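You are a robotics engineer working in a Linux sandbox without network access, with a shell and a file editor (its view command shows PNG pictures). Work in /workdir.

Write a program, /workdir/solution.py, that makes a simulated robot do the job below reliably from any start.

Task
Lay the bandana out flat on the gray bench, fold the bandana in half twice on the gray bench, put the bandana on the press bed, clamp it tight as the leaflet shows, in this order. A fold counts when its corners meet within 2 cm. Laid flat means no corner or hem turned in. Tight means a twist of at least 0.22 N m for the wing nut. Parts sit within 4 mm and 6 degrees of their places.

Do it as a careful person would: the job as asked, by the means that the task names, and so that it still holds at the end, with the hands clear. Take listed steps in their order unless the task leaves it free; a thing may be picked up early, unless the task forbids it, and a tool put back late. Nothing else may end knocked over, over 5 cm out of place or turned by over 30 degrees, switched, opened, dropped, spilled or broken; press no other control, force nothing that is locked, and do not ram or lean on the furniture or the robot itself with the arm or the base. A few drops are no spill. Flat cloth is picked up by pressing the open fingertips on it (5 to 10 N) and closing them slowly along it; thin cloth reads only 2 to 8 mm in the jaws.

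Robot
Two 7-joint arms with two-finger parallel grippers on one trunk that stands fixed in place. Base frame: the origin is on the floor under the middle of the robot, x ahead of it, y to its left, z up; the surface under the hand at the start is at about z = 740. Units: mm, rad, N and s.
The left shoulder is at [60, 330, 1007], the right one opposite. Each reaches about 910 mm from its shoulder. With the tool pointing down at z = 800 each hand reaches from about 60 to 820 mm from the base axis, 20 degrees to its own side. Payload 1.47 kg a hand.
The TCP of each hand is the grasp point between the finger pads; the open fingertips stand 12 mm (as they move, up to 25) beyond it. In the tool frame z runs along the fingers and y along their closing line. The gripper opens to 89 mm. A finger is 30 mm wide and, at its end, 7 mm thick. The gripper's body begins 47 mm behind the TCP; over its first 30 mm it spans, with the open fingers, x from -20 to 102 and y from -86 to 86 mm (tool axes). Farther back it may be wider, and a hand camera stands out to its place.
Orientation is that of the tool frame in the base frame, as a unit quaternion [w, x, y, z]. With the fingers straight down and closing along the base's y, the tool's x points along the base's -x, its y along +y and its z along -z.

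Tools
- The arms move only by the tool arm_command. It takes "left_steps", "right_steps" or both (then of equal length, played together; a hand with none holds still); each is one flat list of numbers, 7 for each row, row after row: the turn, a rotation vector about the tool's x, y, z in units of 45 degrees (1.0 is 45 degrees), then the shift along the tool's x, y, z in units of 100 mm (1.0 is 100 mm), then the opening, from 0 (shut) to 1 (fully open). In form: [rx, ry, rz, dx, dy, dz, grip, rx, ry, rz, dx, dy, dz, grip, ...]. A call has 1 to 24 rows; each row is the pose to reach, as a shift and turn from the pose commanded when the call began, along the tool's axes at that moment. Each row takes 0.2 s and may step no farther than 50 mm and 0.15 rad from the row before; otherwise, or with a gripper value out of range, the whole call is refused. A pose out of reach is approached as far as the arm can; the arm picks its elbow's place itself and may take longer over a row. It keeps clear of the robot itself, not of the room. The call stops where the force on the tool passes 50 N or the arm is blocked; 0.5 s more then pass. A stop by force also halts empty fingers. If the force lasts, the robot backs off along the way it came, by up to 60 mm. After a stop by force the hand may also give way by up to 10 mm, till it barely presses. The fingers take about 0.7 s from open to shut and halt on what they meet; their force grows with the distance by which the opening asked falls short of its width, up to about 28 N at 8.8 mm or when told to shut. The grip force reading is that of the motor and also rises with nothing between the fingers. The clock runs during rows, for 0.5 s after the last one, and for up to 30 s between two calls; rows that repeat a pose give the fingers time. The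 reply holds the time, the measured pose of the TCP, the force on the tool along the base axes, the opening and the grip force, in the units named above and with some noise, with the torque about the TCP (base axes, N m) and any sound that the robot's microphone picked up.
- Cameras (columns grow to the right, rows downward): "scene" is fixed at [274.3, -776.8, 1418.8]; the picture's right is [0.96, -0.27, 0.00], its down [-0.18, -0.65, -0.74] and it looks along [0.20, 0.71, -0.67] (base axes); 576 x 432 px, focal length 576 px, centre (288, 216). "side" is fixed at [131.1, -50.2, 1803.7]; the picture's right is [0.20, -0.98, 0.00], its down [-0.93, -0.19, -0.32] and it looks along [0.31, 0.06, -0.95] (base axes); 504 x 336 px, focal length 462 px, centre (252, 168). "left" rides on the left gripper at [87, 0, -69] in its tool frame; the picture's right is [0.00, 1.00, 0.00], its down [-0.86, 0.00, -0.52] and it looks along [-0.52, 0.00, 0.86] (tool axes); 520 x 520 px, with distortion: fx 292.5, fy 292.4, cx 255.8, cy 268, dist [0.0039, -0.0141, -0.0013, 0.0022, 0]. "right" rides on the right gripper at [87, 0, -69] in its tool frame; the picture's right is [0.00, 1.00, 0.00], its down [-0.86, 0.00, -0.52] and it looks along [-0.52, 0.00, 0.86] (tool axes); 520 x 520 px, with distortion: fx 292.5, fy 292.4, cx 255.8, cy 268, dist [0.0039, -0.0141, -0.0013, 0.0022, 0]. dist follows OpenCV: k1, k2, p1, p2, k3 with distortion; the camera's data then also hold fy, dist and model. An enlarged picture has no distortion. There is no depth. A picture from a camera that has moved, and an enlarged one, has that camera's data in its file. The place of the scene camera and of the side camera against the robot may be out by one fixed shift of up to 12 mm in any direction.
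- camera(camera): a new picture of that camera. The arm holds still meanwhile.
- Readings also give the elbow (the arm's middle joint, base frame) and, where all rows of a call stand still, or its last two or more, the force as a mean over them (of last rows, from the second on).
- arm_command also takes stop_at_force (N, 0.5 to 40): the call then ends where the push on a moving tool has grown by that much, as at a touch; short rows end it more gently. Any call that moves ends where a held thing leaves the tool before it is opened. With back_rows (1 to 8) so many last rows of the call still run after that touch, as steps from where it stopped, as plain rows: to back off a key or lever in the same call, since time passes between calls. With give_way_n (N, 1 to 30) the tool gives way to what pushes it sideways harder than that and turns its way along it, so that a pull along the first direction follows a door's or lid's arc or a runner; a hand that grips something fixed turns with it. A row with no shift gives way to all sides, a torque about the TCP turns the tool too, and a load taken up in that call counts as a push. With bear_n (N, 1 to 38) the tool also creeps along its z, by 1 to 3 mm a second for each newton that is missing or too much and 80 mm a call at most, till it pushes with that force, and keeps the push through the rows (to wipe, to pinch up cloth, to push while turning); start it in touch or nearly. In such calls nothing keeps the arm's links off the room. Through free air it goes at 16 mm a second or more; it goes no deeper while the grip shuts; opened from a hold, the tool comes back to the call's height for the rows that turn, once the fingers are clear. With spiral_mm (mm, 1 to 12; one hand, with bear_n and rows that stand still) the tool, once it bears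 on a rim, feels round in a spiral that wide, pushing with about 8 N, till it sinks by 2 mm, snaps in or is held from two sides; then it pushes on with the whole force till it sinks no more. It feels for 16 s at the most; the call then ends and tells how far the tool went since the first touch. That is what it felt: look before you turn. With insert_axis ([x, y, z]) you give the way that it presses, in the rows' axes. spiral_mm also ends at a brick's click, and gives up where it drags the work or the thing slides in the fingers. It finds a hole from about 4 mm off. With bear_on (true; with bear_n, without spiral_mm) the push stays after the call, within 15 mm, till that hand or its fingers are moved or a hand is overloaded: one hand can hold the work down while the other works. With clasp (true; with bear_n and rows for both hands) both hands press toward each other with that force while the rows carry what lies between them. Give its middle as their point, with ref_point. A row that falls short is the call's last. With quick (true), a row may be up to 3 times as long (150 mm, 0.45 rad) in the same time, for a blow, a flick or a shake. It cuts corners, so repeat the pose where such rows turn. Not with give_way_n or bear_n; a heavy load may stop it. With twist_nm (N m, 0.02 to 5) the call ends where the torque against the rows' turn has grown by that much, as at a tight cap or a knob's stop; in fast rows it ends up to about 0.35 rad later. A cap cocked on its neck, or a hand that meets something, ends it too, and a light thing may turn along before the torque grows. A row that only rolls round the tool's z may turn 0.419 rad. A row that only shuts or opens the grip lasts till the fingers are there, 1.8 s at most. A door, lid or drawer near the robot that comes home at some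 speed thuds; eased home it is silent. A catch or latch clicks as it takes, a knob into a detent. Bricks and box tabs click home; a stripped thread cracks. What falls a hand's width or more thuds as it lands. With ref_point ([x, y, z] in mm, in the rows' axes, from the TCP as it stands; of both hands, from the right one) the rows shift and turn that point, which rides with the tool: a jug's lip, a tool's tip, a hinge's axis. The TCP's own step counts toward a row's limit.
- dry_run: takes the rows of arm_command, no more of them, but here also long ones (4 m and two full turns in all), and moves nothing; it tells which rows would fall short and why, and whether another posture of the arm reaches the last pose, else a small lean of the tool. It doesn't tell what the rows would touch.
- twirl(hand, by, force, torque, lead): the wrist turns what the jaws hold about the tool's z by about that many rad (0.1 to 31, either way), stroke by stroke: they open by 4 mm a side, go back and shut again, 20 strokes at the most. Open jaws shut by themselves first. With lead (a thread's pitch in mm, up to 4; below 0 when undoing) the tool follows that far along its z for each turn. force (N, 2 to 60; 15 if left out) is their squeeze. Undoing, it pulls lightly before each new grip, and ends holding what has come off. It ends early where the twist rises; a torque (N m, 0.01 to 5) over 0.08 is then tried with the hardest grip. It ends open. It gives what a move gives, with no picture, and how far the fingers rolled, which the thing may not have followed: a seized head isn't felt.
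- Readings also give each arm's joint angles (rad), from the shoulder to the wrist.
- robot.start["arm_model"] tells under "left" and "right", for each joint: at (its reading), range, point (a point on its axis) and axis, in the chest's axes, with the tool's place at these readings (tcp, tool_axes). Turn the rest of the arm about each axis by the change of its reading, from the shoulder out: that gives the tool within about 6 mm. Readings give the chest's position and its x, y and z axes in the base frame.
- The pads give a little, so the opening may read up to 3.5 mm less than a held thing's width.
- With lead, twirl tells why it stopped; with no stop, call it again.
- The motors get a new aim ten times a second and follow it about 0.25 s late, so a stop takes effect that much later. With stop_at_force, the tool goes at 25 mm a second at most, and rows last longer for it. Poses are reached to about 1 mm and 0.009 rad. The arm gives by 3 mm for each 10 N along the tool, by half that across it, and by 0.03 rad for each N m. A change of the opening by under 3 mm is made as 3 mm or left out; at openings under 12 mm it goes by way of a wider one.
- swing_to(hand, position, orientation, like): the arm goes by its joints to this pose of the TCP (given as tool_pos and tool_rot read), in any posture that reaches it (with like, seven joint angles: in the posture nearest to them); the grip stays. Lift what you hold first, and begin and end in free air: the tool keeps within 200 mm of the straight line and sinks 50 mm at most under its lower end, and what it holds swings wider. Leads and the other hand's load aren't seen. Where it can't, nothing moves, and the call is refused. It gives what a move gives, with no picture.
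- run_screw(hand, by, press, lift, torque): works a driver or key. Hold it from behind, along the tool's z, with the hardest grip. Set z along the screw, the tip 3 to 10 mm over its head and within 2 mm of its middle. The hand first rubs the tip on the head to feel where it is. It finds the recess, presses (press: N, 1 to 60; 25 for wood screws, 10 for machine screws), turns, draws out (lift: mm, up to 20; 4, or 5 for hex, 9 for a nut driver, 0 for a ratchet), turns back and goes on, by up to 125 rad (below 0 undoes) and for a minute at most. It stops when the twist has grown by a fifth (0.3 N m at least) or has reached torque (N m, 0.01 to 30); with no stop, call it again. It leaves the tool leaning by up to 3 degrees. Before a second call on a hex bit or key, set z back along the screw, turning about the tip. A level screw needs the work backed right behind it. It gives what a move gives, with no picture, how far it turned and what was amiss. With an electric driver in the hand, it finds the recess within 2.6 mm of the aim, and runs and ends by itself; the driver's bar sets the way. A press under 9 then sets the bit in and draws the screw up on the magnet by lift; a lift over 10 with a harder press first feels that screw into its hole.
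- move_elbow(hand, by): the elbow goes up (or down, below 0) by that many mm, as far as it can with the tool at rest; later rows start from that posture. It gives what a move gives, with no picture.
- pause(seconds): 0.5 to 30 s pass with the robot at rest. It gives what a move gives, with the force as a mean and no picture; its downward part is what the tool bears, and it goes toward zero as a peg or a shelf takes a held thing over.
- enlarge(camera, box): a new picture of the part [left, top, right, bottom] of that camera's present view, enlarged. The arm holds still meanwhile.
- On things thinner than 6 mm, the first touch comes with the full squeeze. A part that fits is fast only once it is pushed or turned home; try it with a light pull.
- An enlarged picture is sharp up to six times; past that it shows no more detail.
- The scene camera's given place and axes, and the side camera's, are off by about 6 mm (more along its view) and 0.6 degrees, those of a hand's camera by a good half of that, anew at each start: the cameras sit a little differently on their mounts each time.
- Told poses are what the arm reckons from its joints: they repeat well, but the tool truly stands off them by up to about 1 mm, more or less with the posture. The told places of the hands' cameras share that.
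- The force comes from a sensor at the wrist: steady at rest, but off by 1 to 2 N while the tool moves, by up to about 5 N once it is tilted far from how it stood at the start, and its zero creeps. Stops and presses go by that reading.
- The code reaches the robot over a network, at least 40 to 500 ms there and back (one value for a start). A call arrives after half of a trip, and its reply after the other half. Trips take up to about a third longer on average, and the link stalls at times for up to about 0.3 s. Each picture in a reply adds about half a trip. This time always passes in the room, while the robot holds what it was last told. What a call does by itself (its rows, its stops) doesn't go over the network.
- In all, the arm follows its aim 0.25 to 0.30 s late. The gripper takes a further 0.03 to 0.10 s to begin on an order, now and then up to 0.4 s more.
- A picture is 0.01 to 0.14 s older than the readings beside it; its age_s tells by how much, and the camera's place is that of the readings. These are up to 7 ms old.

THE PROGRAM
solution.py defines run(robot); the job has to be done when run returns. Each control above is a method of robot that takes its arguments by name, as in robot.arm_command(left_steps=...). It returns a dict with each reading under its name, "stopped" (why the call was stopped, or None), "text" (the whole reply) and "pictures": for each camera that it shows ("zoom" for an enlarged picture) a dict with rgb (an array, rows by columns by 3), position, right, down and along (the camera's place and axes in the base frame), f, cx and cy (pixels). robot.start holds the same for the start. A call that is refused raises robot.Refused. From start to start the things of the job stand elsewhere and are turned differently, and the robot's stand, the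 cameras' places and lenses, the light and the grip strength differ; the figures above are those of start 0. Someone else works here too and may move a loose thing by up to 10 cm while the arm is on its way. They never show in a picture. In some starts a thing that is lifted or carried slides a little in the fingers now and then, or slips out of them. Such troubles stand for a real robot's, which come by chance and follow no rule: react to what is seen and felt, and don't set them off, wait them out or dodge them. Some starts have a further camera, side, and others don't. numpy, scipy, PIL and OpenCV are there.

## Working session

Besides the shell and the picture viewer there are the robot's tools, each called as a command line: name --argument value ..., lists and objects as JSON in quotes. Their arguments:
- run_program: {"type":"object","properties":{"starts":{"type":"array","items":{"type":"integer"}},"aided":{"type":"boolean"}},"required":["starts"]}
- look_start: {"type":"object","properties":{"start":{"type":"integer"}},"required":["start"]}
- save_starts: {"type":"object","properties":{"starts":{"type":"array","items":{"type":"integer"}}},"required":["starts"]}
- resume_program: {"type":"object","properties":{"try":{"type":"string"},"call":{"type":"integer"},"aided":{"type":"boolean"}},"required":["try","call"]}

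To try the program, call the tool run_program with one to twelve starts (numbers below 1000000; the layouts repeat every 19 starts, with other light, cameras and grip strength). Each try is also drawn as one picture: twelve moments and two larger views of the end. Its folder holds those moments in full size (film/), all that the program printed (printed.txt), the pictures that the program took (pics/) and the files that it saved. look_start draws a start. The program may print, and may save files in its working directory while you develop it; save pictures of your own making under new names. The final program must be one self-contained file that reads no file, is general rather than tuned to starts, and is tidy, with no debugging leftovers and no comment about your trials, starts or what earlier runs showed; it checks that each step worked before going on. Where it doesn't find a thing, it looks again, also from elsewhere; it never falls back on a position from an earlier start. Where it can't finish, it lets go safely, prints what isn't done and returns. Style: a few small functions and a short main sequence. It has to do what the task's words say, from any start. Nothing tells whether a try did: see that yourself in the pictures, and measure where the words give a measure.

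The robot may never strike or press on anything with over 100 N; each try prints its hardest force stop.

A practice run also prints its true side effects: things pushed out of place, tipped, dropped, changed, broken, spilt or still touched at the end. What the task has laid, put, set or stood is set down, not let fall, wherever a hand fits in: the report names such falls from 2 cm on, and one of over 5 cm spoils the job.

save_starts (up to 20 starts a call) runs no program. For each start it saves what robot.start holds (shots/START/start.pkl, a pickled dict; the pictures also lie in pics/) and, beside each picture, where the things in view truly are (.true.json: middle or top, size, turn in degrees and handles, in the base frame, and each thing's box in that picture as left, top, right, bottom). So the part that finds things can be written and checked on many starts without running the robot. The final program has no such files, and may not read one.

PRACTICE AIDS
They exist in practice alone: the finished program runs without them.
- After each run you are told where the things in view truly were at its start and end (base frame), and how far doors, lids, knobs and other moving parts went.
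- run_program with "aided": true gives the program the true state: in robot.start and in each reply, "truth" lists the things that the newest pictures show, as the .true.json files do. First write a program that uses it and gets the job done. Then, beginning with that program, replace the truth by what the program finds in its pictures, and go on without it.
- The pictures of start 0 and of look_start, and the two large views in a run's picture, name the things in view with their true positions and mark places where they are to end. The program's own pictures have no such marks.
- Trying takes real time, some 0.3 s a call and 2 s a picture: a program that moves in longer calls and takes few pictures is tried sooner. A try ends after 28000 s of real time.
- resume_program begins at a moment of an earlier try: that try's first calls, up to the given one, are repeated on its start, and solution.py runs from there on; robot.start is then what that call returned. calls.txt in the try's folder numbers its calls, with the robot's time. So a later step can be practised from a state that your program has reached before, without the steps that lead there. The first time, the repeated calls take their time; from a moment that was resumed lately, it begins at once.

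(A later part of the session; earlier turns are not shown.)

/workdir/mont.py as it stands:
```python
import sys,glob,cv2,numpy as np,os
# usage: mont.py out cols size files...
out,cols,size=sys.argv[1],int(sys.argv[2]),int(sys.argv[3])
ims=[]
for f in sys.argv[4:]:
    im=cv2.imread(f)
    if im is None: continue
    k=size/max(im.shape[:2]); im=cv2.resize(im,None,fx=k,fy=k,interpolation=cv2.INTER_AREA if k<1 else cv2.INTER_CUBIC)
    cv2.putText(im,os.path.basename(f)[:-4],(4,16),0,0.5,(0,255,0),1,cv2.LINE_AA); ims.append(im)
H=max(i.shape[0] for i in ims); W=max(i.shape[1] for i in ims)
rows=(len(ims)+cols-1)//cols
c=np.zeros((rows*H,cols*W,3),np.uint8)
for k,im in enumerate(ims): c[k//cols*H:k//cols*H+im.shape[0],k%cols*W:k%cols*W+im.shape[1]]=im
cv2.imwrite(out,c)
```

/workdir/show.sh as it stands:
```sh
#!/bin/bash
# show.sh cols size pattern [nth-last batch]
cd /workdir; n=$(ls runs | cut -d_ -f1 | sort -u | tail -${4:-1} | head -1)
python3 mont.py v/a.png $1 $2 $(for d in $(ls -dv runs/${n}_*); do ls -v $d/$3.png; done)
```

run_program --starts '[0,4,5,8,10,12]' --aided true

```text
start 0: the program crashed; ended at 125 s after 42 calls; force stops 0; side effects: none; picture: runs/007_start0/film.png
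truly, at the start (base frame, mm): bandana middle [508.0, 29.0, 767.0], its own corners [[420.0, 99.0, 741.0], [506.0, 31.0, 741.0], [565.0, -64.0, 741.0], [513.0, 75.0, 779.0]], 17% lying open; gray bench top [618.0, -10.0, 740.0], turned -90.0 degrees; press bed top [433.0, -335.0, 756.0], turned -90.0 degrees; diamond resist plate middle [438.0, 283.0, 770.0], turned -85.0 degrees; pressure puck middle [319.0, 211.0, 757.0], turned -85.0 degrees; clamp bar middle [425.0, 417.0, 762.0], turned -85.0 degrees; stop collar middle [347.0, 345.0, 757.0], turned -85.0 degrees; steel washer middle [528.0, 230.0, 757.0], turned -85.0 degrees; stop collar middle [516.0, 360.0, 757.0], turned -85.0 degrees; steel washer middle [587.0, 236.0, 757.0], turned -85.0 degrees; wing nut middle [244.0, 289.0, 748.0], turned 0.0 degrees; wing nut middle [663.0, 260.0, 748.0], turned 60.0 degrees; press parts board middle [434.0, 317.0, 750.0], turned -85.0 degrees; shibori press middle [433.0, -335.0, 782.0], turned -90.0 degrees; press leaflet middle [770.0, -76.0, 873.0], turned -75.0 degrees
truly, at the end (base frame, mm): bandana middle [580.0, 7.0, 756.0], its own corners [[498.0, -38.0, 752.0], [624.0, 76.0, 741.0], [533.0, 125.0, 747.0], [473.0, -10.0, 754.0]], 21% lying open; gray bench top [618.0, -10.0, 740.0], turned -90.0 degrees; press bed top [433.0, -335.0, 756.0], turned -90.0 degrees; diamond resist plate middle [438.0, 283.0, 770.0], turned -85.0 degrees; pressure puck middle [319.0, 212.0, 757.0], turned -85.0 degrees; clamp bar middle [425.0, 417.0, 762.0], turned -85.0 degrees; stop collar middle [347.0, 345.0, 757.0], turned -85.0 degrees; steel washer middle [528.0, 231.0, 757.0], turned -85.0 degrees; stop collar middle [516.0, 360.0, 757.0], turned -85.0 degrees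; steel washer middle [587.0, 236.0, 757.0], turned -85.0 degrees; wing nut middle [244.0, 289.0, 748.0], turned 0.0 degrees; wing nut middle [663.0, 260.0, 748.0], turned 60.0 degrees; press leaflet middle [770.0, -76.0, 873.0], turned -75.0 degrees
Traceback (most recent call last):
  File "solution.py", line 437, in lay_flat
    spread(yard, *max(pairs, key=lambda p: p[0].score + p[1].score - (norm(p[0].xy - p[1].xy) > CLOTH + 15)))
    ~~~~~~^^^^^^^^^^^^^^^^^^^^^^^^^^^^^^^^^^^^^^^^^^^^^^^^^^^^^^^^^^^^^^^^^^^^^^^^^^^^^^^^^^^^^^^^^^^^^^^^^^^
  File "solution.py", line 410, in spread
    arms.travel(*[held(span - 10, 100 + b, 345 + z) for b, z in ((60, 40), (-40, 0), (60, 40), (-40, 0), (0, 0), (0, 0))], step=140, quick=True)
    ~~~~~~~~~~~^^^^^^^^^^^^^^^^^^^^^^^^^^^^^^^^^^^^^^^^^^^^^^^^^^^^^^^^^^^^^^^^^^^^^^^^^^^^^^^^^^^^^^^^^^^^^^^^^^^^^^^^^^^^^^^^^^^^^^^^^^^^^^^^^
  File "solution.py", line 153, in travel
    return self.play(rows, **options)
           ~~~~~~~~~^^^^^^^^^^^^^^^^^
  File "solution.py", line 142, in play
    raise Trouble('a hand fell short of its goal')
<run_path>.Trouble: a hand fell short of its goal

During handling of the above exception, another exception occurred:

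Traceback (most recent call last):
  File "solution.py", line 493, in run
    lay_flat(yard)
    ~~~~~~~~^^^^^^
  File "solution.py", line 442, in lay_flat
    let_go(yard.arms, HANDS)
    ~~~~~~^^^^^^^^^^^^^^^^^^
  File "solution.py", line 367, in let_go
    arms.travel(opened, opened, opened, {h: but(p, dz=120) for h, p in opened.items()})
    ~~~~~~~~~~~^^^^^^^^^^^^^^^^^^^^^^^^^^^^^^^^^^^^^^^^^^^^^^^^^^^^^^^^^^^^^^^^^^^^^^^^
  File "solution.py", line 153, in travel
    return self.play(rows, **options)
           ~~~~~~~~~^^^^^^^^^^^^^^^^^
  File "solution.py", line 142, in play
    raise Trouble('a hand fell short of its goal')
<run_path>.Trouble: a hand fell short of its goal

start 4: the program crashed; ended at 49 s after 18 calls; force stops 3, the hardest at 61 N; side effects: none; picture: runs/007_start4/film.png
truly, at the start (base frame, mm): bandana middle [431.0, 85.0, 762.0], its own corners [[334.0, 126.0, 747.0], [402.0, 83.0, 741.0], [537.0, 70.0, 741.0], [411.0, 100.0, 799.0]], 18% lying open; gray bench top [618.0, 90.0, 740.0], turned -90.0 degrees; press bed top [433.0, -235.0, 756.0], turned -90.0 degrees; diamond resist plate middle [416.0, 398.0, 770.0], turned -89.0 degrees; pressure puck middle [293.0, 335.0, 757.0], turned -89.0 degrees; clamp bar middle [359.0, 525.0, 762.0], turned 91.0 degrees; stop collar middle [329.0, 466.0, 757.0], turned -89.0 degrees; steel washer middle [503.0, 340.0, 757.0], turned -89.0 degrees; stop collar middle [499.0, 470.0, 757.0], turned -89.0 degrees; steel washer middle [563.0, 342.0, 757.0], turned -89.0 degrees; wing nut middle [266.0, 464.0, 758.0], turned -89.0 degrees; wing nut middle [647.0, 272.0, 748.0], turned 115.0 degrees; shibori press middle [433.0, -235.0, 782.0], turned -90.0 degrees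; press parts board middle [415.0, 433.0, 750.0], turned -89.0 degrees; press leaflet middle [782.0, -29.0, 873.0], turned -96.0 degrees
truly, at the end (base frame, mm): bandana middle [478.0, 117.0, 755.0], its own corners [[396.0, 40.0, 742.0], [472.0, 167.0, 740.0], [623.0, 166.0, 760.0], [574.0, 25.0, 741.0]], 29% lying open; gray bench top [618.0, 90.0, 740.0], turned -90.0 degrees; press bed top [433.0, -235.0, 756.0], turned -90.0 degrees; diamond resist plate middle [416.0, 398.0, 770.0], turned -89.0 degrees; pressure puck middle [293.0, 335.0, 757.0], turned -89.0 degrees; clamp bar middle [359.0, 525.0, 762.0], turned 91.0 degrees; stop collar middle [329.0, 466.0, 757.0], turned -89.0 degrees; steel washer middle [503.0, 340.0, 757.0], turned -89.0 degrees; stop collar middle [499.0, 470.0, 757.0], turned -89.0 degrees; steel washer middle [563.0, 342.0, 757.0], turned -89.0 degrees; wing nut middle [266.0, 464.0, 758.0], turned -89.0 degrees; wing nut middle [647.0, 272.0, 748.0], turned 115.0 degrees; press leaflet middle [782.0, -29.0, 873.0], turned -96.0 degrees
Traceback (most recent call last):
  File "solution.py", line 437, in lay_flat
    spread(yard, *max(pairs, key=lambda p: p[0].score + p[1].score - (norm(p[0].xy - p[1].xy) > CLOTH + 15)))
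    ~~~~~~^^^^^^^^^^^^^^^^^^^^^^^^^^^^^^^^^^^^^^^^^^^^^^^^^^^^^^^^^^^^^^^^^^^^^^^^^^^^^^^^^^^^^^^^^^^^^^^^^^^
  File "solution.py", line 417, in spread
    let_go(arms, HANDS)
    ~~~~~~^^^^^^^^^^^^^
  File "solution.py", line 367, in let_go
    arms.travel(opened, opened, opened, {h: but(p, dz=120) for h, p in opened.items()})
    ~~~~~~~~~~~^^^^^^^^^^^^^^^^^^^^^^^^^^^^^^^^^^^^^^^^^^^^^^^^^^^^^^^^^^^^^^^^^^^^^^^^
  File "solution.py", line 153, in travel
    return self.play(rows, **options)
           ~~~~~~~~~^^^^^^^^^^^^^^^^^
  File "solution.py", line 142, in play
    raise Trouble('a hand fell short of its goal')
<run_path>.Trouble: a hand fell short of its goal

During handling of the above exception, another exception occurred:

Traceback (most recent call last):
  File "solution.py", line 493, in run
    lay_flat(yard)
    ~~~~~~~~^^^^^^
  File "solution.py", line 442, in lay_flat
    let_go(yard.arms, HANDS)
    ~~~~~~^^^^^^^^^^^^^^^^^^
  File "solution.py", line 367, in let_go
    arms.travel(opened, opened, opened, {h: but(p, dz=120) for h, p in opened.items()})
    ~~~~~~~~~~~^^^^^^^^^^^^^^^^^^^^^^^^^^^^^^^^^^^^^^^^^^^^^^^^^^^^^^^^^^^^^^^^^^^^^^^^
  File "solution.py", line 153, in travel
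    return self.play(rows, **options)
           ~~~~~~~~~^^^^^^^^^^^^^^^^^
  File "solution.py", line 142, in play
    raise Trouble('a hand fell short of its goal')
<run_path>.Trouble: a hand fell short of its goal

start 5: the program crashed; ended at 34 s after 14 calls; force stops 0; side effects: none; picture: runs/007_start5/film.png
truly, at the start (base frame, mm): bandana middle [513.0, 151.0, 763.0], its own corners [[399.0, 208.0, 751.0], [509.0, 167.0, 741.0], [604.0, 75.0, 741.0], [489.0, 162.0, 788.0]], 19% lying open; gray bench top [618.0, 140.0, 740.0], turned -90.0 degrees; press bed top [433.0, -185.0, 756.0], turned -90.0 degrees; diamond resist plate middle [439.0, 441.0, 770.0], turned -88.0 degrees; pressure puck middle [316.0, 377.0, 757.0], turned -88.0 degrees; clamp bar middle [434.0, 576.0, 762.0], turned -88.0 degrees; stop collar middle [351.0, 508.0, 757.0], turned -88.0 degrees; steel washer middle [526.0, 384.0, 757.0], turned -88.0 degrees; stop collar middle [521.0, 514.0, 757.0], turned -88.0 degrees; steel washer middle [586.0, 386.0, 757.0], turned -88.0 degrees; wing nut middle [245.0, 367.0, 748.0], turned 103.0 degrees; wing nut middle [635.0, 418.0, 750.0], turned -99.0 degrees; press parts board middle [437.0, 476.0, 750.0], turned -88.0 degrees; shibori press middle [433.0, -185.0, 782.0], turned -90.0 degrees; press leaflet middle [768.0, 194.0, 873.0], turned -86.0 degrees
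truly, at the end (base frame, mm): bandana middle [604.0, 195.0, 754.0], its own corners [[605.0, 340.0, 765.0], [553.0, 282.0, 741.0], [519.0, 59.0, 741.0], [491.0, 95.0, 741.0]], 30% lying open; gray bench top [618.0, 140.0, 740.0], turned -90.0 degrees; press bed top [433.0, -185.0, 756.0], turned -90.0 degrees; diamond resist plate middle [439.0, 441.0, 770.0], turned -88.0 degrees; pressure puck middle [316.0, 377.0, 757.0], turned -88.0 degrees; clamp bar middle [434.0, 576.0, 762.0], turned -88.0 degrees; stop collar middle [351.0, 508.0, 757.0], turned -88.0 degrees; steel washer middle [526.0, 384.0, 757.0], turned -88.0 degrees; stop collar middle [521.0, 514.0, 757.0], turned -88.0 degrees; steel washer middle [586.0, 386.0, 757.0], turned -88.0 degrees; wing nut middle [245.0, 367.0, 748.0], turned 103.0 degrees; wing nut middle [635.0, 418.0, 750.0], turned -99.0 degrees; press leaflet middle [768.0, 194.0, 873.0], turned -86.0 degrees; shibori press middle [433.0, -185.0, 782.0], turned -90.0 degrees
Traceback (most recent call last):
  File "solution.py", line 437, in lay_flat
    spread(yard, *max(pairs, key=lambda p: p[0].score + p[1].score - (norm(p[0].xy - p[1].xy) > CLOTH + 15)))
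    ~~~~~~^^^^^^^^^^^^^^^^^^^^^^^^^^^^^^^^^^^^^^^^^^^^^^^^^^^^^^^^^^^^^^^^^^^^^^^^^^^^^^^^^^^^^^^^^^^^^^^^^^^
  File "solution.py", line 410, in spread
    arms.travel(*[held(span - 10, 100 + b, 345 + z) for b, z in ((60, 40), (-40, 0), (60, 40), (-40, 0), (0, 0), (0, 0))], step=140, quick=True)
    ~~~~~~~~~~~^^^^^^^^^^^^^^^^^^^^^^^^^^^^^^^^^^^^^^^^^^^^^^^^^^^^^^^^^^^^^^^^^^^^^^^^^^^^^^^^^^^^^^^^^^^^^^^^^^^^^^^^^^^^^^^^^^^^^^^^^^^^^^^^^
  File "solution.py", line 153, in travel
    return self.play(rows, **options)
           ~~~~~~~~~^^^^^^^^^^^^^^^^^
  File "solution.py", line 142, in play
    raise Trouble('a hand fell short of its goal')
<run_path>.Trouble: a hand fell short of its goal

During handling of the above exception, another exception occurred:

Traceback (most recent call last):
  File "solution.py", line 493, in run
    lay_flat(yard)
    ~~~~~~~~^^^^^^
  File "solution.py", line 442, in lay_flat
    let_go(yard.arms, HANDS)
    ~~~~~~^^^^^^^^^^^^^^^^^^
  File "solution.py", line 367, in let_go
    arms.travel(opened, opened, opened, {h: but(p, dz=120) for h, p in opened.items()})
    ~~~~~~~~~~~^^^^^^^^^^^^^^^^^^^^^^^^^^^^^^^^^^^^^^^^^^^^^^^^^^^^^^^^^^^^^^^^^^^^^^^^
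  File "solution.py", line 153, in travel
    return self.play(rows, **options)
           ~~~~~~~~~^^^^^^^^^^^^^^^^^
  File "solution.py", line 142, in play
    raise Trouble('a hand fell short of its goal')
<run_path>.Trouble: a hand fell short of its goal

start 8: the program crashed; ended at 20 s after 11 calls; force stops 0; side effects: none; picture: runs/007_start8/film.png
truly, at the start (base frame, mm): bandana middle [566.0, 159.0, 764.0], its own corners [[467.0, 214.0, 743.0], [559.0, 161.0, 741.0], [671.0, 100.0, 741.0], [546.0, 163.0, 796.0]], 18% lying open; gray bench top [718.0, 190.0, 740.0], turned -90.0 degrees; press bed top [533.0, -135.0, 756.0], turned -90.0 degrees; diamond resist plate middle [528.0, 490.0, 770.0], turned -91.0 degrees; pressure puck middle [354.0, 392.0, 754.0], turned 96.0 degrees; clamp bar middle [531.0, 625.0, 762.0], turned -91.0 degrees; stop collar middle [445.0, 561.0, 757.0], turned -91.0 degrees; steel washer middle [612.0, 428.0, 757.0], turned -91.0 degrees; stop collar middle [615.0, 558.0, 757.0], turned -91.0 degrees; steel washer middle [672.0, 427.0, 757.0], turned -91.0 degrees; wing nut middle [348.0, 533.0, 756.0], turned -107.0 degrees; wing nut middle [763.0, 524.0, 748.0], turned -79.0 degrees; press parts board middle [529.0, 525.0, 750.0], turned -91.0 degrees; shibori press middle [533.0, -135.0, 782.0], turned -90.0 degrees
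truly, at the end (base frame, mm): bandana middle [566.0, 159.0, 764.0], its own corners [[467.0, 214.0, 743.0], [559.0, 161.0, 741.0], [671.0, 100.0, 741.0], [546.0, 163.0, 796.0]], 18% lying open; gray bench top [718.0, 190.0, 740.0], turned -90.0 degrees; press bed top [533.0, -135.0, 756.0], turned -90.0 degrees; diamond resist plate middle [528.0, 490.0, 770.0], turned -91.0 degrees; pressure puck middle [354.0, 392.0, 754.0], turned 96.0 degrees; clamp bar middle [531.0, 625.0, 762.0], turned -91.0 degrees; stop collar middle [445.0, 561.0, 757.0], turned -91.0 degrees; steel washer middle [612.0, 428.0, 757.0], turned -91.0 degrees; stop collar middle [615.0, 558.0, 757.0], turned -91.0 degrees; steel washer middle [672.0, 427.0, 757.0], turned -91.0 degrees; wing nut middle [348.0, 533.0, 756.0], turned -107.0 degrees; wing nut middle [763.0, 524.0, 748.0], turned -79.0 degrees; press leaflet middle [891.0, 82.0, 873.0], turned -106.0 degrees; shibori press middle [533.0, -135.0, 782.0], turned -90.0 degrees
Traceback (most recent call last):
  File "solution.py", line 437, in lay_flat
    spread(yard, *max(pairs, key=lambda p: p[0].score + p[1].score - (norm(p[0].xy - p[1].xy) > CLOTH + 15)))
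    ~~~~~~^^^^^^^^^^^^^^^^^^^^^^^^^^^^^^^^^^^^^^^^^^^^^^^^^^^^^^^^^^^^^^^^^^^^^^^^^^^^^^^^^^^^^^^^^^^^^^^^^^^
  File "solution.py", line 396, in spread
    pinch(arms, goals)
    ~~~~~^^^^^^^^^^^^^
  File "solution.py", line 361, in pinch
    arms.travel(high, {h: but(p, z=BENCH + TIP + 2) for h, p in goals.items()})
    ~~~~~~~~~~~^^^^^^^^^^^^^^^^^^^^^^^^^^^^^^^^^^^^^^^^^^^^^^^^^^^^^^^^^^^^^^^^
  File "solution.py", line 153, in travel
    return self.play(rows, **options)
           ~~~~~~~~~^^^^^^^^^^^^^^^^^
  File "solution.py", line 142, in play
    raise Trouble('a hand fell short of its goal')
<run_path>.Trouble: a hand fell short of its goal

During handling of the above exception, another exception occurred:

Traceback (most recent call last):
  File "solution.py", line 493, in run
    lay_flat(yard)
    ~~~~~~~~^^^^^^
  File "solution.py", line 442, in lay_flat
    let_go(yard.arms, HANDS)
    ~~~~~~^^^^^^^^^^^^^^^^^^
  File "solution.py", line 367, in let_go
    arms.travel(opened, opened, opened, {h: but(p, dz=120) for h, p in opened.items()})
    ~~~~~~~~~~~^^^^^^^^^^^^^^^^^^^^^^^^^^^^^^^^^^^^^^^^^^^^^^^^^^^^^^^^^^^^^^^^^^^^^^^^
  File "solution.py", line 153, in travel
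    return self.play(rows, **options)
           ~~~~~~~~~^^^^^^^^^^^^^^^^^
  File "solution.py", line 142, in play
    raise Trouble('a hand fell short of its goal')
<run_path>.Trouble: a hand fell short of its goal

start 10: the program crashed; ended at 16 s after 8 calls; force stops 0; side effects: none; picture: runs/007_start10/film.png
truly, at the start (base frame, mm): bandana middle [422.0, -20.0, 765.0], its own corners [[310.0, -15.0, 752.0], [415.0, -17.0, 741.0], [533.0, -44.0, 741.0], [393.0, 19.0, 768.0]], 16% lying open; gray bench top [618.0, -10.0, 740.0], turned -90.0 degrees; press bed top [433.0, -335.0, 756.0], turned -90.0 degrees; diamond resist plate middle [423.0, 292.0, 770.0], turned -88.0 degrees; pressure puck middle [301.0, 227.0, 757.0], turned -88.0 degrees; clamp bar middle [417.0, 427.0, 762.0], turned -88.0 degrees; stop collar middle [335.0, 358.0, 757.0], turned -88.0 degrees; steel washer middle [511.0, 236.0, 757.0], turned -88.0 degrees; stop collar middle [505.0, 366.0, 757.0], turned -88.0 degrees; steel washer middle [570.0, 238.0, 757.0], turned -88.0 degrees; wing nut middle [272.0, 356.0, 758.0], turned -88.0 degrees; wing nut middle [688.0, 355.0, 748.0], turned -116.0 degrees; press leaflet middle [787.0, 1.0, 873.0], turned -88.0 degrees; shibori press middle [433.0, -335.0, 782.0], turned -90.0 degrees; press parts board middle [421.0, 327.0, 750.0], turned -88.0 degrees
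truly, at the end (base frame, mm): bandana middle [422.0, -20.0, 765.0], its own corners [[310.0, -15.0, 752.0], [415.0, -17.0, 741.0], [533.0, -44.0, 741.0], [393.0, 19.0, 768.0]], 16% lying open; gray bench top [618.0, -10.0, 740.0], turned -90.0 degrees; press bed top [433.0, -335.0, 756.0], turned -90.0 degrees; diamond resist plate middle [423.0, 292.0, 770.0], turned -88.0 degrees; pressure puck middle [301.0, 227.0, 757.0], turned -88.0 degrees; clamp bar middle [417.0, 427.0, 762.0], turned -88.0 degrees; stop collar middle [335.0, 358.0, 757.0], turned -88.0 degrees; steel washer middle [511.0, 236.0, 757.0], turned -88.0 degrees; stop collar middle [505.0, 366.0, 757.0], turned -88.0 degrees; steel washer middle [570.0, 238.0, 757.0], turned -88.0 degrees; wing nut middle [272.0, 356.0, 758.0], turned -88.0 degrees; wing nut middle [688.0, 355.0, 748.0], turned -116.0 degrees; press parts board middle [421.0, 327.0, 750.0], turned -88.0 degrees; shibori press middle [433.0, -335.0, 782.0], turned -90.0 degrees
Traceback (most recent call last):
  File "solution.py", line 491, in run
    press, ang = find_press(arms); log('press', press, ang, arms.robot.thing('press bed'))
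                 ~~~~~~~~~~^^^^^^
  File "solution.py", line 263, in find_press
    raise Trouble('the press is not to be seen')
<run_path>.Trouble: the press is not to be seen

start 12: the program crashed; ended at 24 s after 11 calls; force stops 0; side effects: none; picture: runs/007_start12/film.png
truly, at the start (base frame, mm): bandana middle [568.0, 127.0, 766.0], its own corners [[481.0, 193.0, 751.0], [558.0, 133.0, 741.0], [645.0, 76.0, 741.0], [562.0, 153.0, 799.0]], 14% lying open; gray bench top [718.0, 140.0, 740.0], turned -90.0 degrees; press bed top [533.0, -185.0, 756.0], turned -90.0 degrees; diamond resist plate middle [560.0, 468.0, 770.0], turned 89.0 degrees; pressure puck middle [537.0, 344.0, 755.0], turned -99.0 degrees; clamp bar middle [530.0, 580.0, 762.0], turned -96.0 degrees; stop collar middle [438.0, 525.0, 757.0], turned -96.0 degrees; steel washer middle [593.0, 377.0, 757.0], turned -96.0 degrees; stop collar middle [607.0, 506.0, 757.0], turned -96.0 degrees; steel washer middle [652.0, 370.0, 757.0], turned -96.0 degrees; wing nut middle [356.0, 488.0, 756.0], turned 75.0 degrees; wing nut middle [828.0, 383.0, 748.0], turned 114.0 degrees; press parts board middle [519.0, 480.0, 750.0], turned -96.0 degrees; shibori press middle [533.0, -185.0, 782.0], turned -90.0 degrees
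truly, at the end (base frame, mm): bandana middle [568.0, 127.0, 766.0], its own corners [[481.0, 193.0, 751.0], [558.0, 133.0, 741.0], [645.0, 76.0, 741.0], [562.0, 153.0, 799.0]], 14% lying open; gray bench top [718.0, 140.0, 740.0], turned -90.0 degrees; press bed top [533.0, -185.0, 756.0], turned -90.0 degrees; diamond resist plate middle [560.0, 468.0, 770.0], turned 89.0 degrees; pressure puck middle [537.0, 344.0, 755.0], turned -99.0 degrees; clamp bar middle [530.0, 580.0, 762.0], turned -96.0 degrees; stop collar middle [438.0, 525.0, 757.0], turned -96.0 degrees; steel washer middle [593.0, 377.0, 757.0], turned -96.0 degrees; stop collar middle [607.0, 506.0, 757.0], turned -96.0 degrees; steel washer middle [652.0, 370.0, 757.0], turned -96.0 degrees; wing nut middle [356.0, 488.0, 756.0], turned 75.0 degrees; wing nut middle [828.0, 383.0, 748.0], turned 114.0 degrees; press leaflet middle [865.0, 26.0, 873.0], turned -92.0 degrees; shibori press middle [533.0, -185.0, 782.0], turned -90.0 degrees
Traceback (most recent call last):
  File "solution.py", line 437, in lay_flat
    spread(yard, *max(pairs, key=lambda p: p[0].score + p[1].score - (norm(p[0].xy - p[1].xy) > CLOTH + 15)))
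    ~~~~~~^^^^^^^^^^^^^^^^^^^^^^^^^^^^^^^^^^^^^^^^^^^^^^^^^^^^^^^^^^^^^^^^^^^^^^^^^^^^^^^^^^^^^^^^^^^^^^^^^^^
  File "solution.py", line 396, in spread
    pinch(arms, goals)
    ~~~~~^^^^^^^^^^^^^
  File "solution.py", line 361, in pinch
    arms.travel(high, {h: but(p, z=BENCH + TIP + 2) for h, p in goals.items()})
    ~~~~~~~~~~~^^^^^^^^^^^^^^^^^^^^^^^^^^^^^^^^^^^^^^^^^^^^^^^^^^^^^^^^^^^^^^^^
  File "solution.py", line 153, in travel
    return self.play(rows, **options)
           ~~~~~~~~~^^^^^^^^^^^^^^^^^
  File "solution.py", line 142, in play
    raise Trouble('a hand fell short of its goal')
<run_path>.Trouble: a hand fell short of its goal

During handling of the above exception, another exception occurred:

Traceback (most recent call last):
  File "solution.py", line 493, in run
    lay_flat(yard)
    ~~~~~~~~^^^^^^
  File "solution.py", line 442, in lay_flat
    let_go(yard.arms, HANDS)
    ~~~~~~^^^^^^^^^^^^^^^^^^
  File "solution.py", line 367, in let_go
    arms.travel(opened, opened, opened, {h: but(p, dz=120) for h, p in opened.items()})
    ~~~~~~~~~~~^^^^^^^^^^^^^^^^^^^^^^^^^^^^^^^^^^^^^^^^^^^^^^^^^^^^^^^^^^^^^^^^^^^^^^^^
  File "solution.py", line 153, in travel
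    return self.play(rows, **options)
           ~~~~~~~~~^^^^^^^^^^^^^^^^^
  File "solution.py", line 142, in play
    raise Trouble('a hand fell short of its goal')
<run_path>.Trouble: a hand fell short of its goal
```

```bash
cd /workdir; grep -E "^(span|box|TROUB|REFU|press)" runs/007*/log.txt | cut -c6-150; ./show.sh 5 380 'c???'
```

```text
007_start0/log.txt:press [ 430.5 -315.5] 0.0 [{'name': 'press bed', 'top': [433.0, -335.0, 756.0], 'size': [220.0, 230.0], 'yaw': -90.0}]
007_start0/log.txt:box 189 141 area 0.198
007_start0/log.txt:span 291.7004227254334
007_start0/log.txt:box 320 208 area 0.457
007_start0/log.txt:span 240.7020433098179
007_start0/log.txt:box 270 186 area 0.345
007_start0/log.txt:span 156.31247612085593
007_start0/log.txt:TROUBLE a hand fell short of its goal
007_start12/log.txt:press [ 535. -188.] 0.0 [{'name': 'press bed', 'top': [533.0, -185.0, 756.0], 'size': [220.0, 230.0], 'yaw': -90.0}]
007_start12/log.txt:box 173 122 area 0.147
007_start12/log.txt:TROUBLE a hand fell short of its goal
007_start4/log.txt:press [ 431.6 -232. ] 0.1948828399181366 [{'name': 'press bed', 'top': [433.0, -235.0, 756.0], 'size': [220.0, 230.0], 'yaw': 
007_start4/log.txt:box 205 143 area 0.201
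007_start4/log.txt:span 110.26394882026445
007_start4/log.txt:TROUBLE a hand fell short of its goal
007_start5/log.txt:press [ 433.  -184.5] 0.0 [{'name': 'press bed', 'top': [433.0, -185.0, 756.0], 'size': [220.0, 230.0], 'yaw': -90.0}]
007_start5/log.txt:box 217 141 area 0.201
007_start5/log.txt:span 221.5001995564527
007_start5/log.txt:TROUBLE a hand fell short of its goal
007_start8/log.txt:press [ 539.5 -134.5] 0.0 [{'name': 'press bed', 'top': [533.0, -135.0, 756.0], 'size': [220.0, 230.0], 'yaw': -90.0}]
007_start8/log.txt:box 196 132 area 0.174
007_start8/log.txt:TROUBLE a hand fell short of its goalls: cannot access 'runs/007_start10/c???.png': No such file or directory
```

View /workdir/v/a.png

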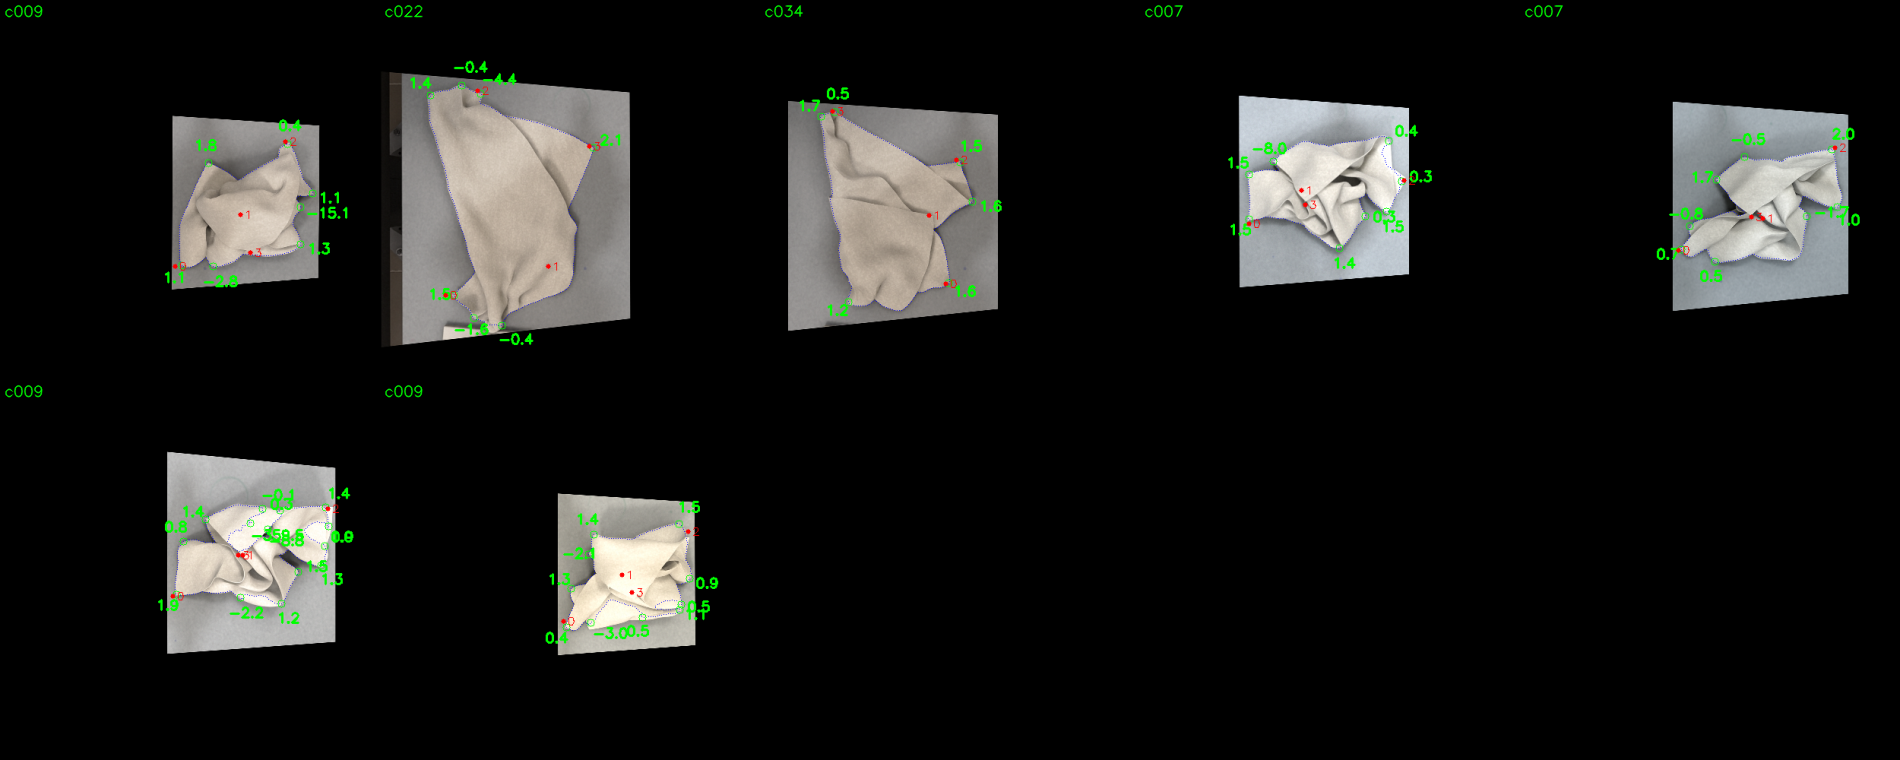

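```bash
cd /workdir; for s in 4 8 12; do echo == $s; tail -n +9 runs/007_start$s/log.txt | grep -v ' pic ' | cut -c1-390 | head -6; done; echo; for s in 0 5; do grep -B2 TROUB runs/007_start$s/log.txt | cut -c1-420; done; python3 mont.py v/a.png 3 400 runs/007_start10/p004.png runs/007_start0/p004.png runs/007_start8/p004.png
```

```text
== 4
box 205 143 area 0.201
8 arm_c 17.9 20s  l[451.1, 47.8, 1173.0] F[-0.3, -0.5, -0.2] T0.0 w33.5 q[0.4 0.3] r[362.8, -42.7, 999.1] F[0.6, -0.1, 0.1] T0.0 w34.1 q[ 0.3 -0.6] 
9 arm_c 23.7 29s  l[498.2, 26.4, 766.9] F[-1.5, -0.6, -1.9] T-0.02 w33.5 q[0.5 0.4] r[351.7, 76.3, 767.3] F[0.0, -0.2, 0.7] T0.0 w34.1 q[ 0.4 -1.8] 
10 arm_c 30.7 64s {'bear_n': 6} l[500.1, 26.9, 766.8] F[-0.3, 0.0, 7.2] T-0.01 w1.6 q[0.5 0.4] r[352.9, 77.4, 766.7] F[0.4, 0.4, 6.3] T0.01 w2.9 q[ 0.4 -1.8] 
11 arm_c 37.7 125s  l[530.7, 101.5, 969.3] F[-0.5, -0.6, -1.0] T-0.02 w1.6 q[1.3 1.4] r[416.1, 82.8, 964.3] F[-1.5, 1.4, -0.6] T0.03 w2.9 q[-1.5 -0.3] stops so far: 1, the hardest at 61 N | stopped in row 23 (right hand): the force on the tool passed its limit at 61 N (the readings are from after the stop) (hand on the other arm); the commanded pose
12 arm_c 38.7 132s {'stop_at_force': 1.5} l[530.7, 101.3, 970.4] F[1.0, -1.3, -0.8] T-0.04 w1.6 q[1.3 1.4] r[418.2, 81.3, 964.5] F[-1.1, 0.8, 0.5] T0.13 w2.9 q[-1.5 -0.3] stops so far: 1, the hardest at 61 N | stopped in row 1 (left hand): the force on the tool changed by as much as was asked (hand on the other arm); the commanded pose now lies on the row's line, as fa
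== 8
box 196 132 area 0.174
10 arm_c 17.6 23s  l[481.4, 193.3, 1173.3] F[-0.2, 0.1, 0.0] T0.01 w34.1 q[0.2 0.2] r[609.5, 66.8, 997.3] F[0.3, -0.4, -0.3] T0.0 w34.1 q[0.5 1.7] right hand out of reach, approached as far as the arm can: row 8 (row 8: the arm is stretched; short by 26.0 mm and 0.052 rad)
TROUBLE a hand fell short of its goal
11 arm_c 20.1 25s  l[480.8, 193.4, 1213.7] F[-0.4, -0.1, -0.2] T0.0 w30.1 q[0.2 0.2] r[608.0, 67.1, 1002.9] F[0.1, -0.3, 0.1] T0.0 w30.1 q[0.4 1.7] right hand out of reach, approached as far as the arm can: row 4 (row 4: the arm is stretched; short by 35.0 mm and 0.0 rad)
== 12
box 173 122 area 0.147
10 arm_c 21.6 25s  l[495.1, 185.3, 1172.4] F[-0.1, 0.0, 0.5] T0.0 w33.8 q[0.4 2.6] r[609.9, 68.4, 999.1] F[0.0, 0.0, -0.4] T0.01 w33.5 q[0.4 1.8] right hand out of reach, approached as far as the arm can: row 19 (row 19: the arm is stretched; short by 4.0 mm and 0.0 rad)
TROUBLE a hand fell short of its goal
11 arm_c 23.8 28s  l[494.5, 185.2, 1212.7] F[0.5, 0.1, -0.1] T0.0 w29.9 q[0.4 2.6] r[608.3, 68.2, 1003.5] F[0.1, 0.2, -0.4] T0.0 w29.5 q[0.4 1.8] right hand out of reach, approached as far as the arm can: row 4 (row 4: the arm is stretched; short by 37.0 mm and 0.0 rad)

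40 pic l [[452, -81, 863], [542, 97, 760], [512, 132, 1084], [539, -67, 1081]] 0.09 1108.0
41 arm_c 123.2 488s {'quick': True} l[598.3, 75.3, 1146.0] F[-0.7, 0.2, 1.0] T0.01 w2.0 q[-0.1  2. ] r[599.9, -76.9, 1146.6] F[0.1, 0.6, -0.2] T0.02 w2.8 q[-0.1  2. ] left hand out of reach, approached as far as the arm can: row 1 (row 1: the arm is stretched; short by 5.0 mm and 0.0 rad)
TROUBLE a hand fell short of its goal
12 pic l [[544, 213, 1098], [511, 209, 983], [529, -21, 943], [494, 52, 1008]] 0.14 1127.0
13 arm_c 31.8 109s {'quick': True} l[600.3, 235.6, 1150.6] F[-0.6, -0.7, -0.5] T-0.03 w3.2 q[0.1 1.8] r[563.3, 21.1, 1121.7] F[-0.1, 0.8, 0.5] T0.03 w1.6 q[0.4 2.3] right hand out of reach, approached as far as the arm can: row 1 (row 1: the arm is stretched; short by 47.0 mm and 0.0 rad)
TROUBLE a hand fell short of its goal
```

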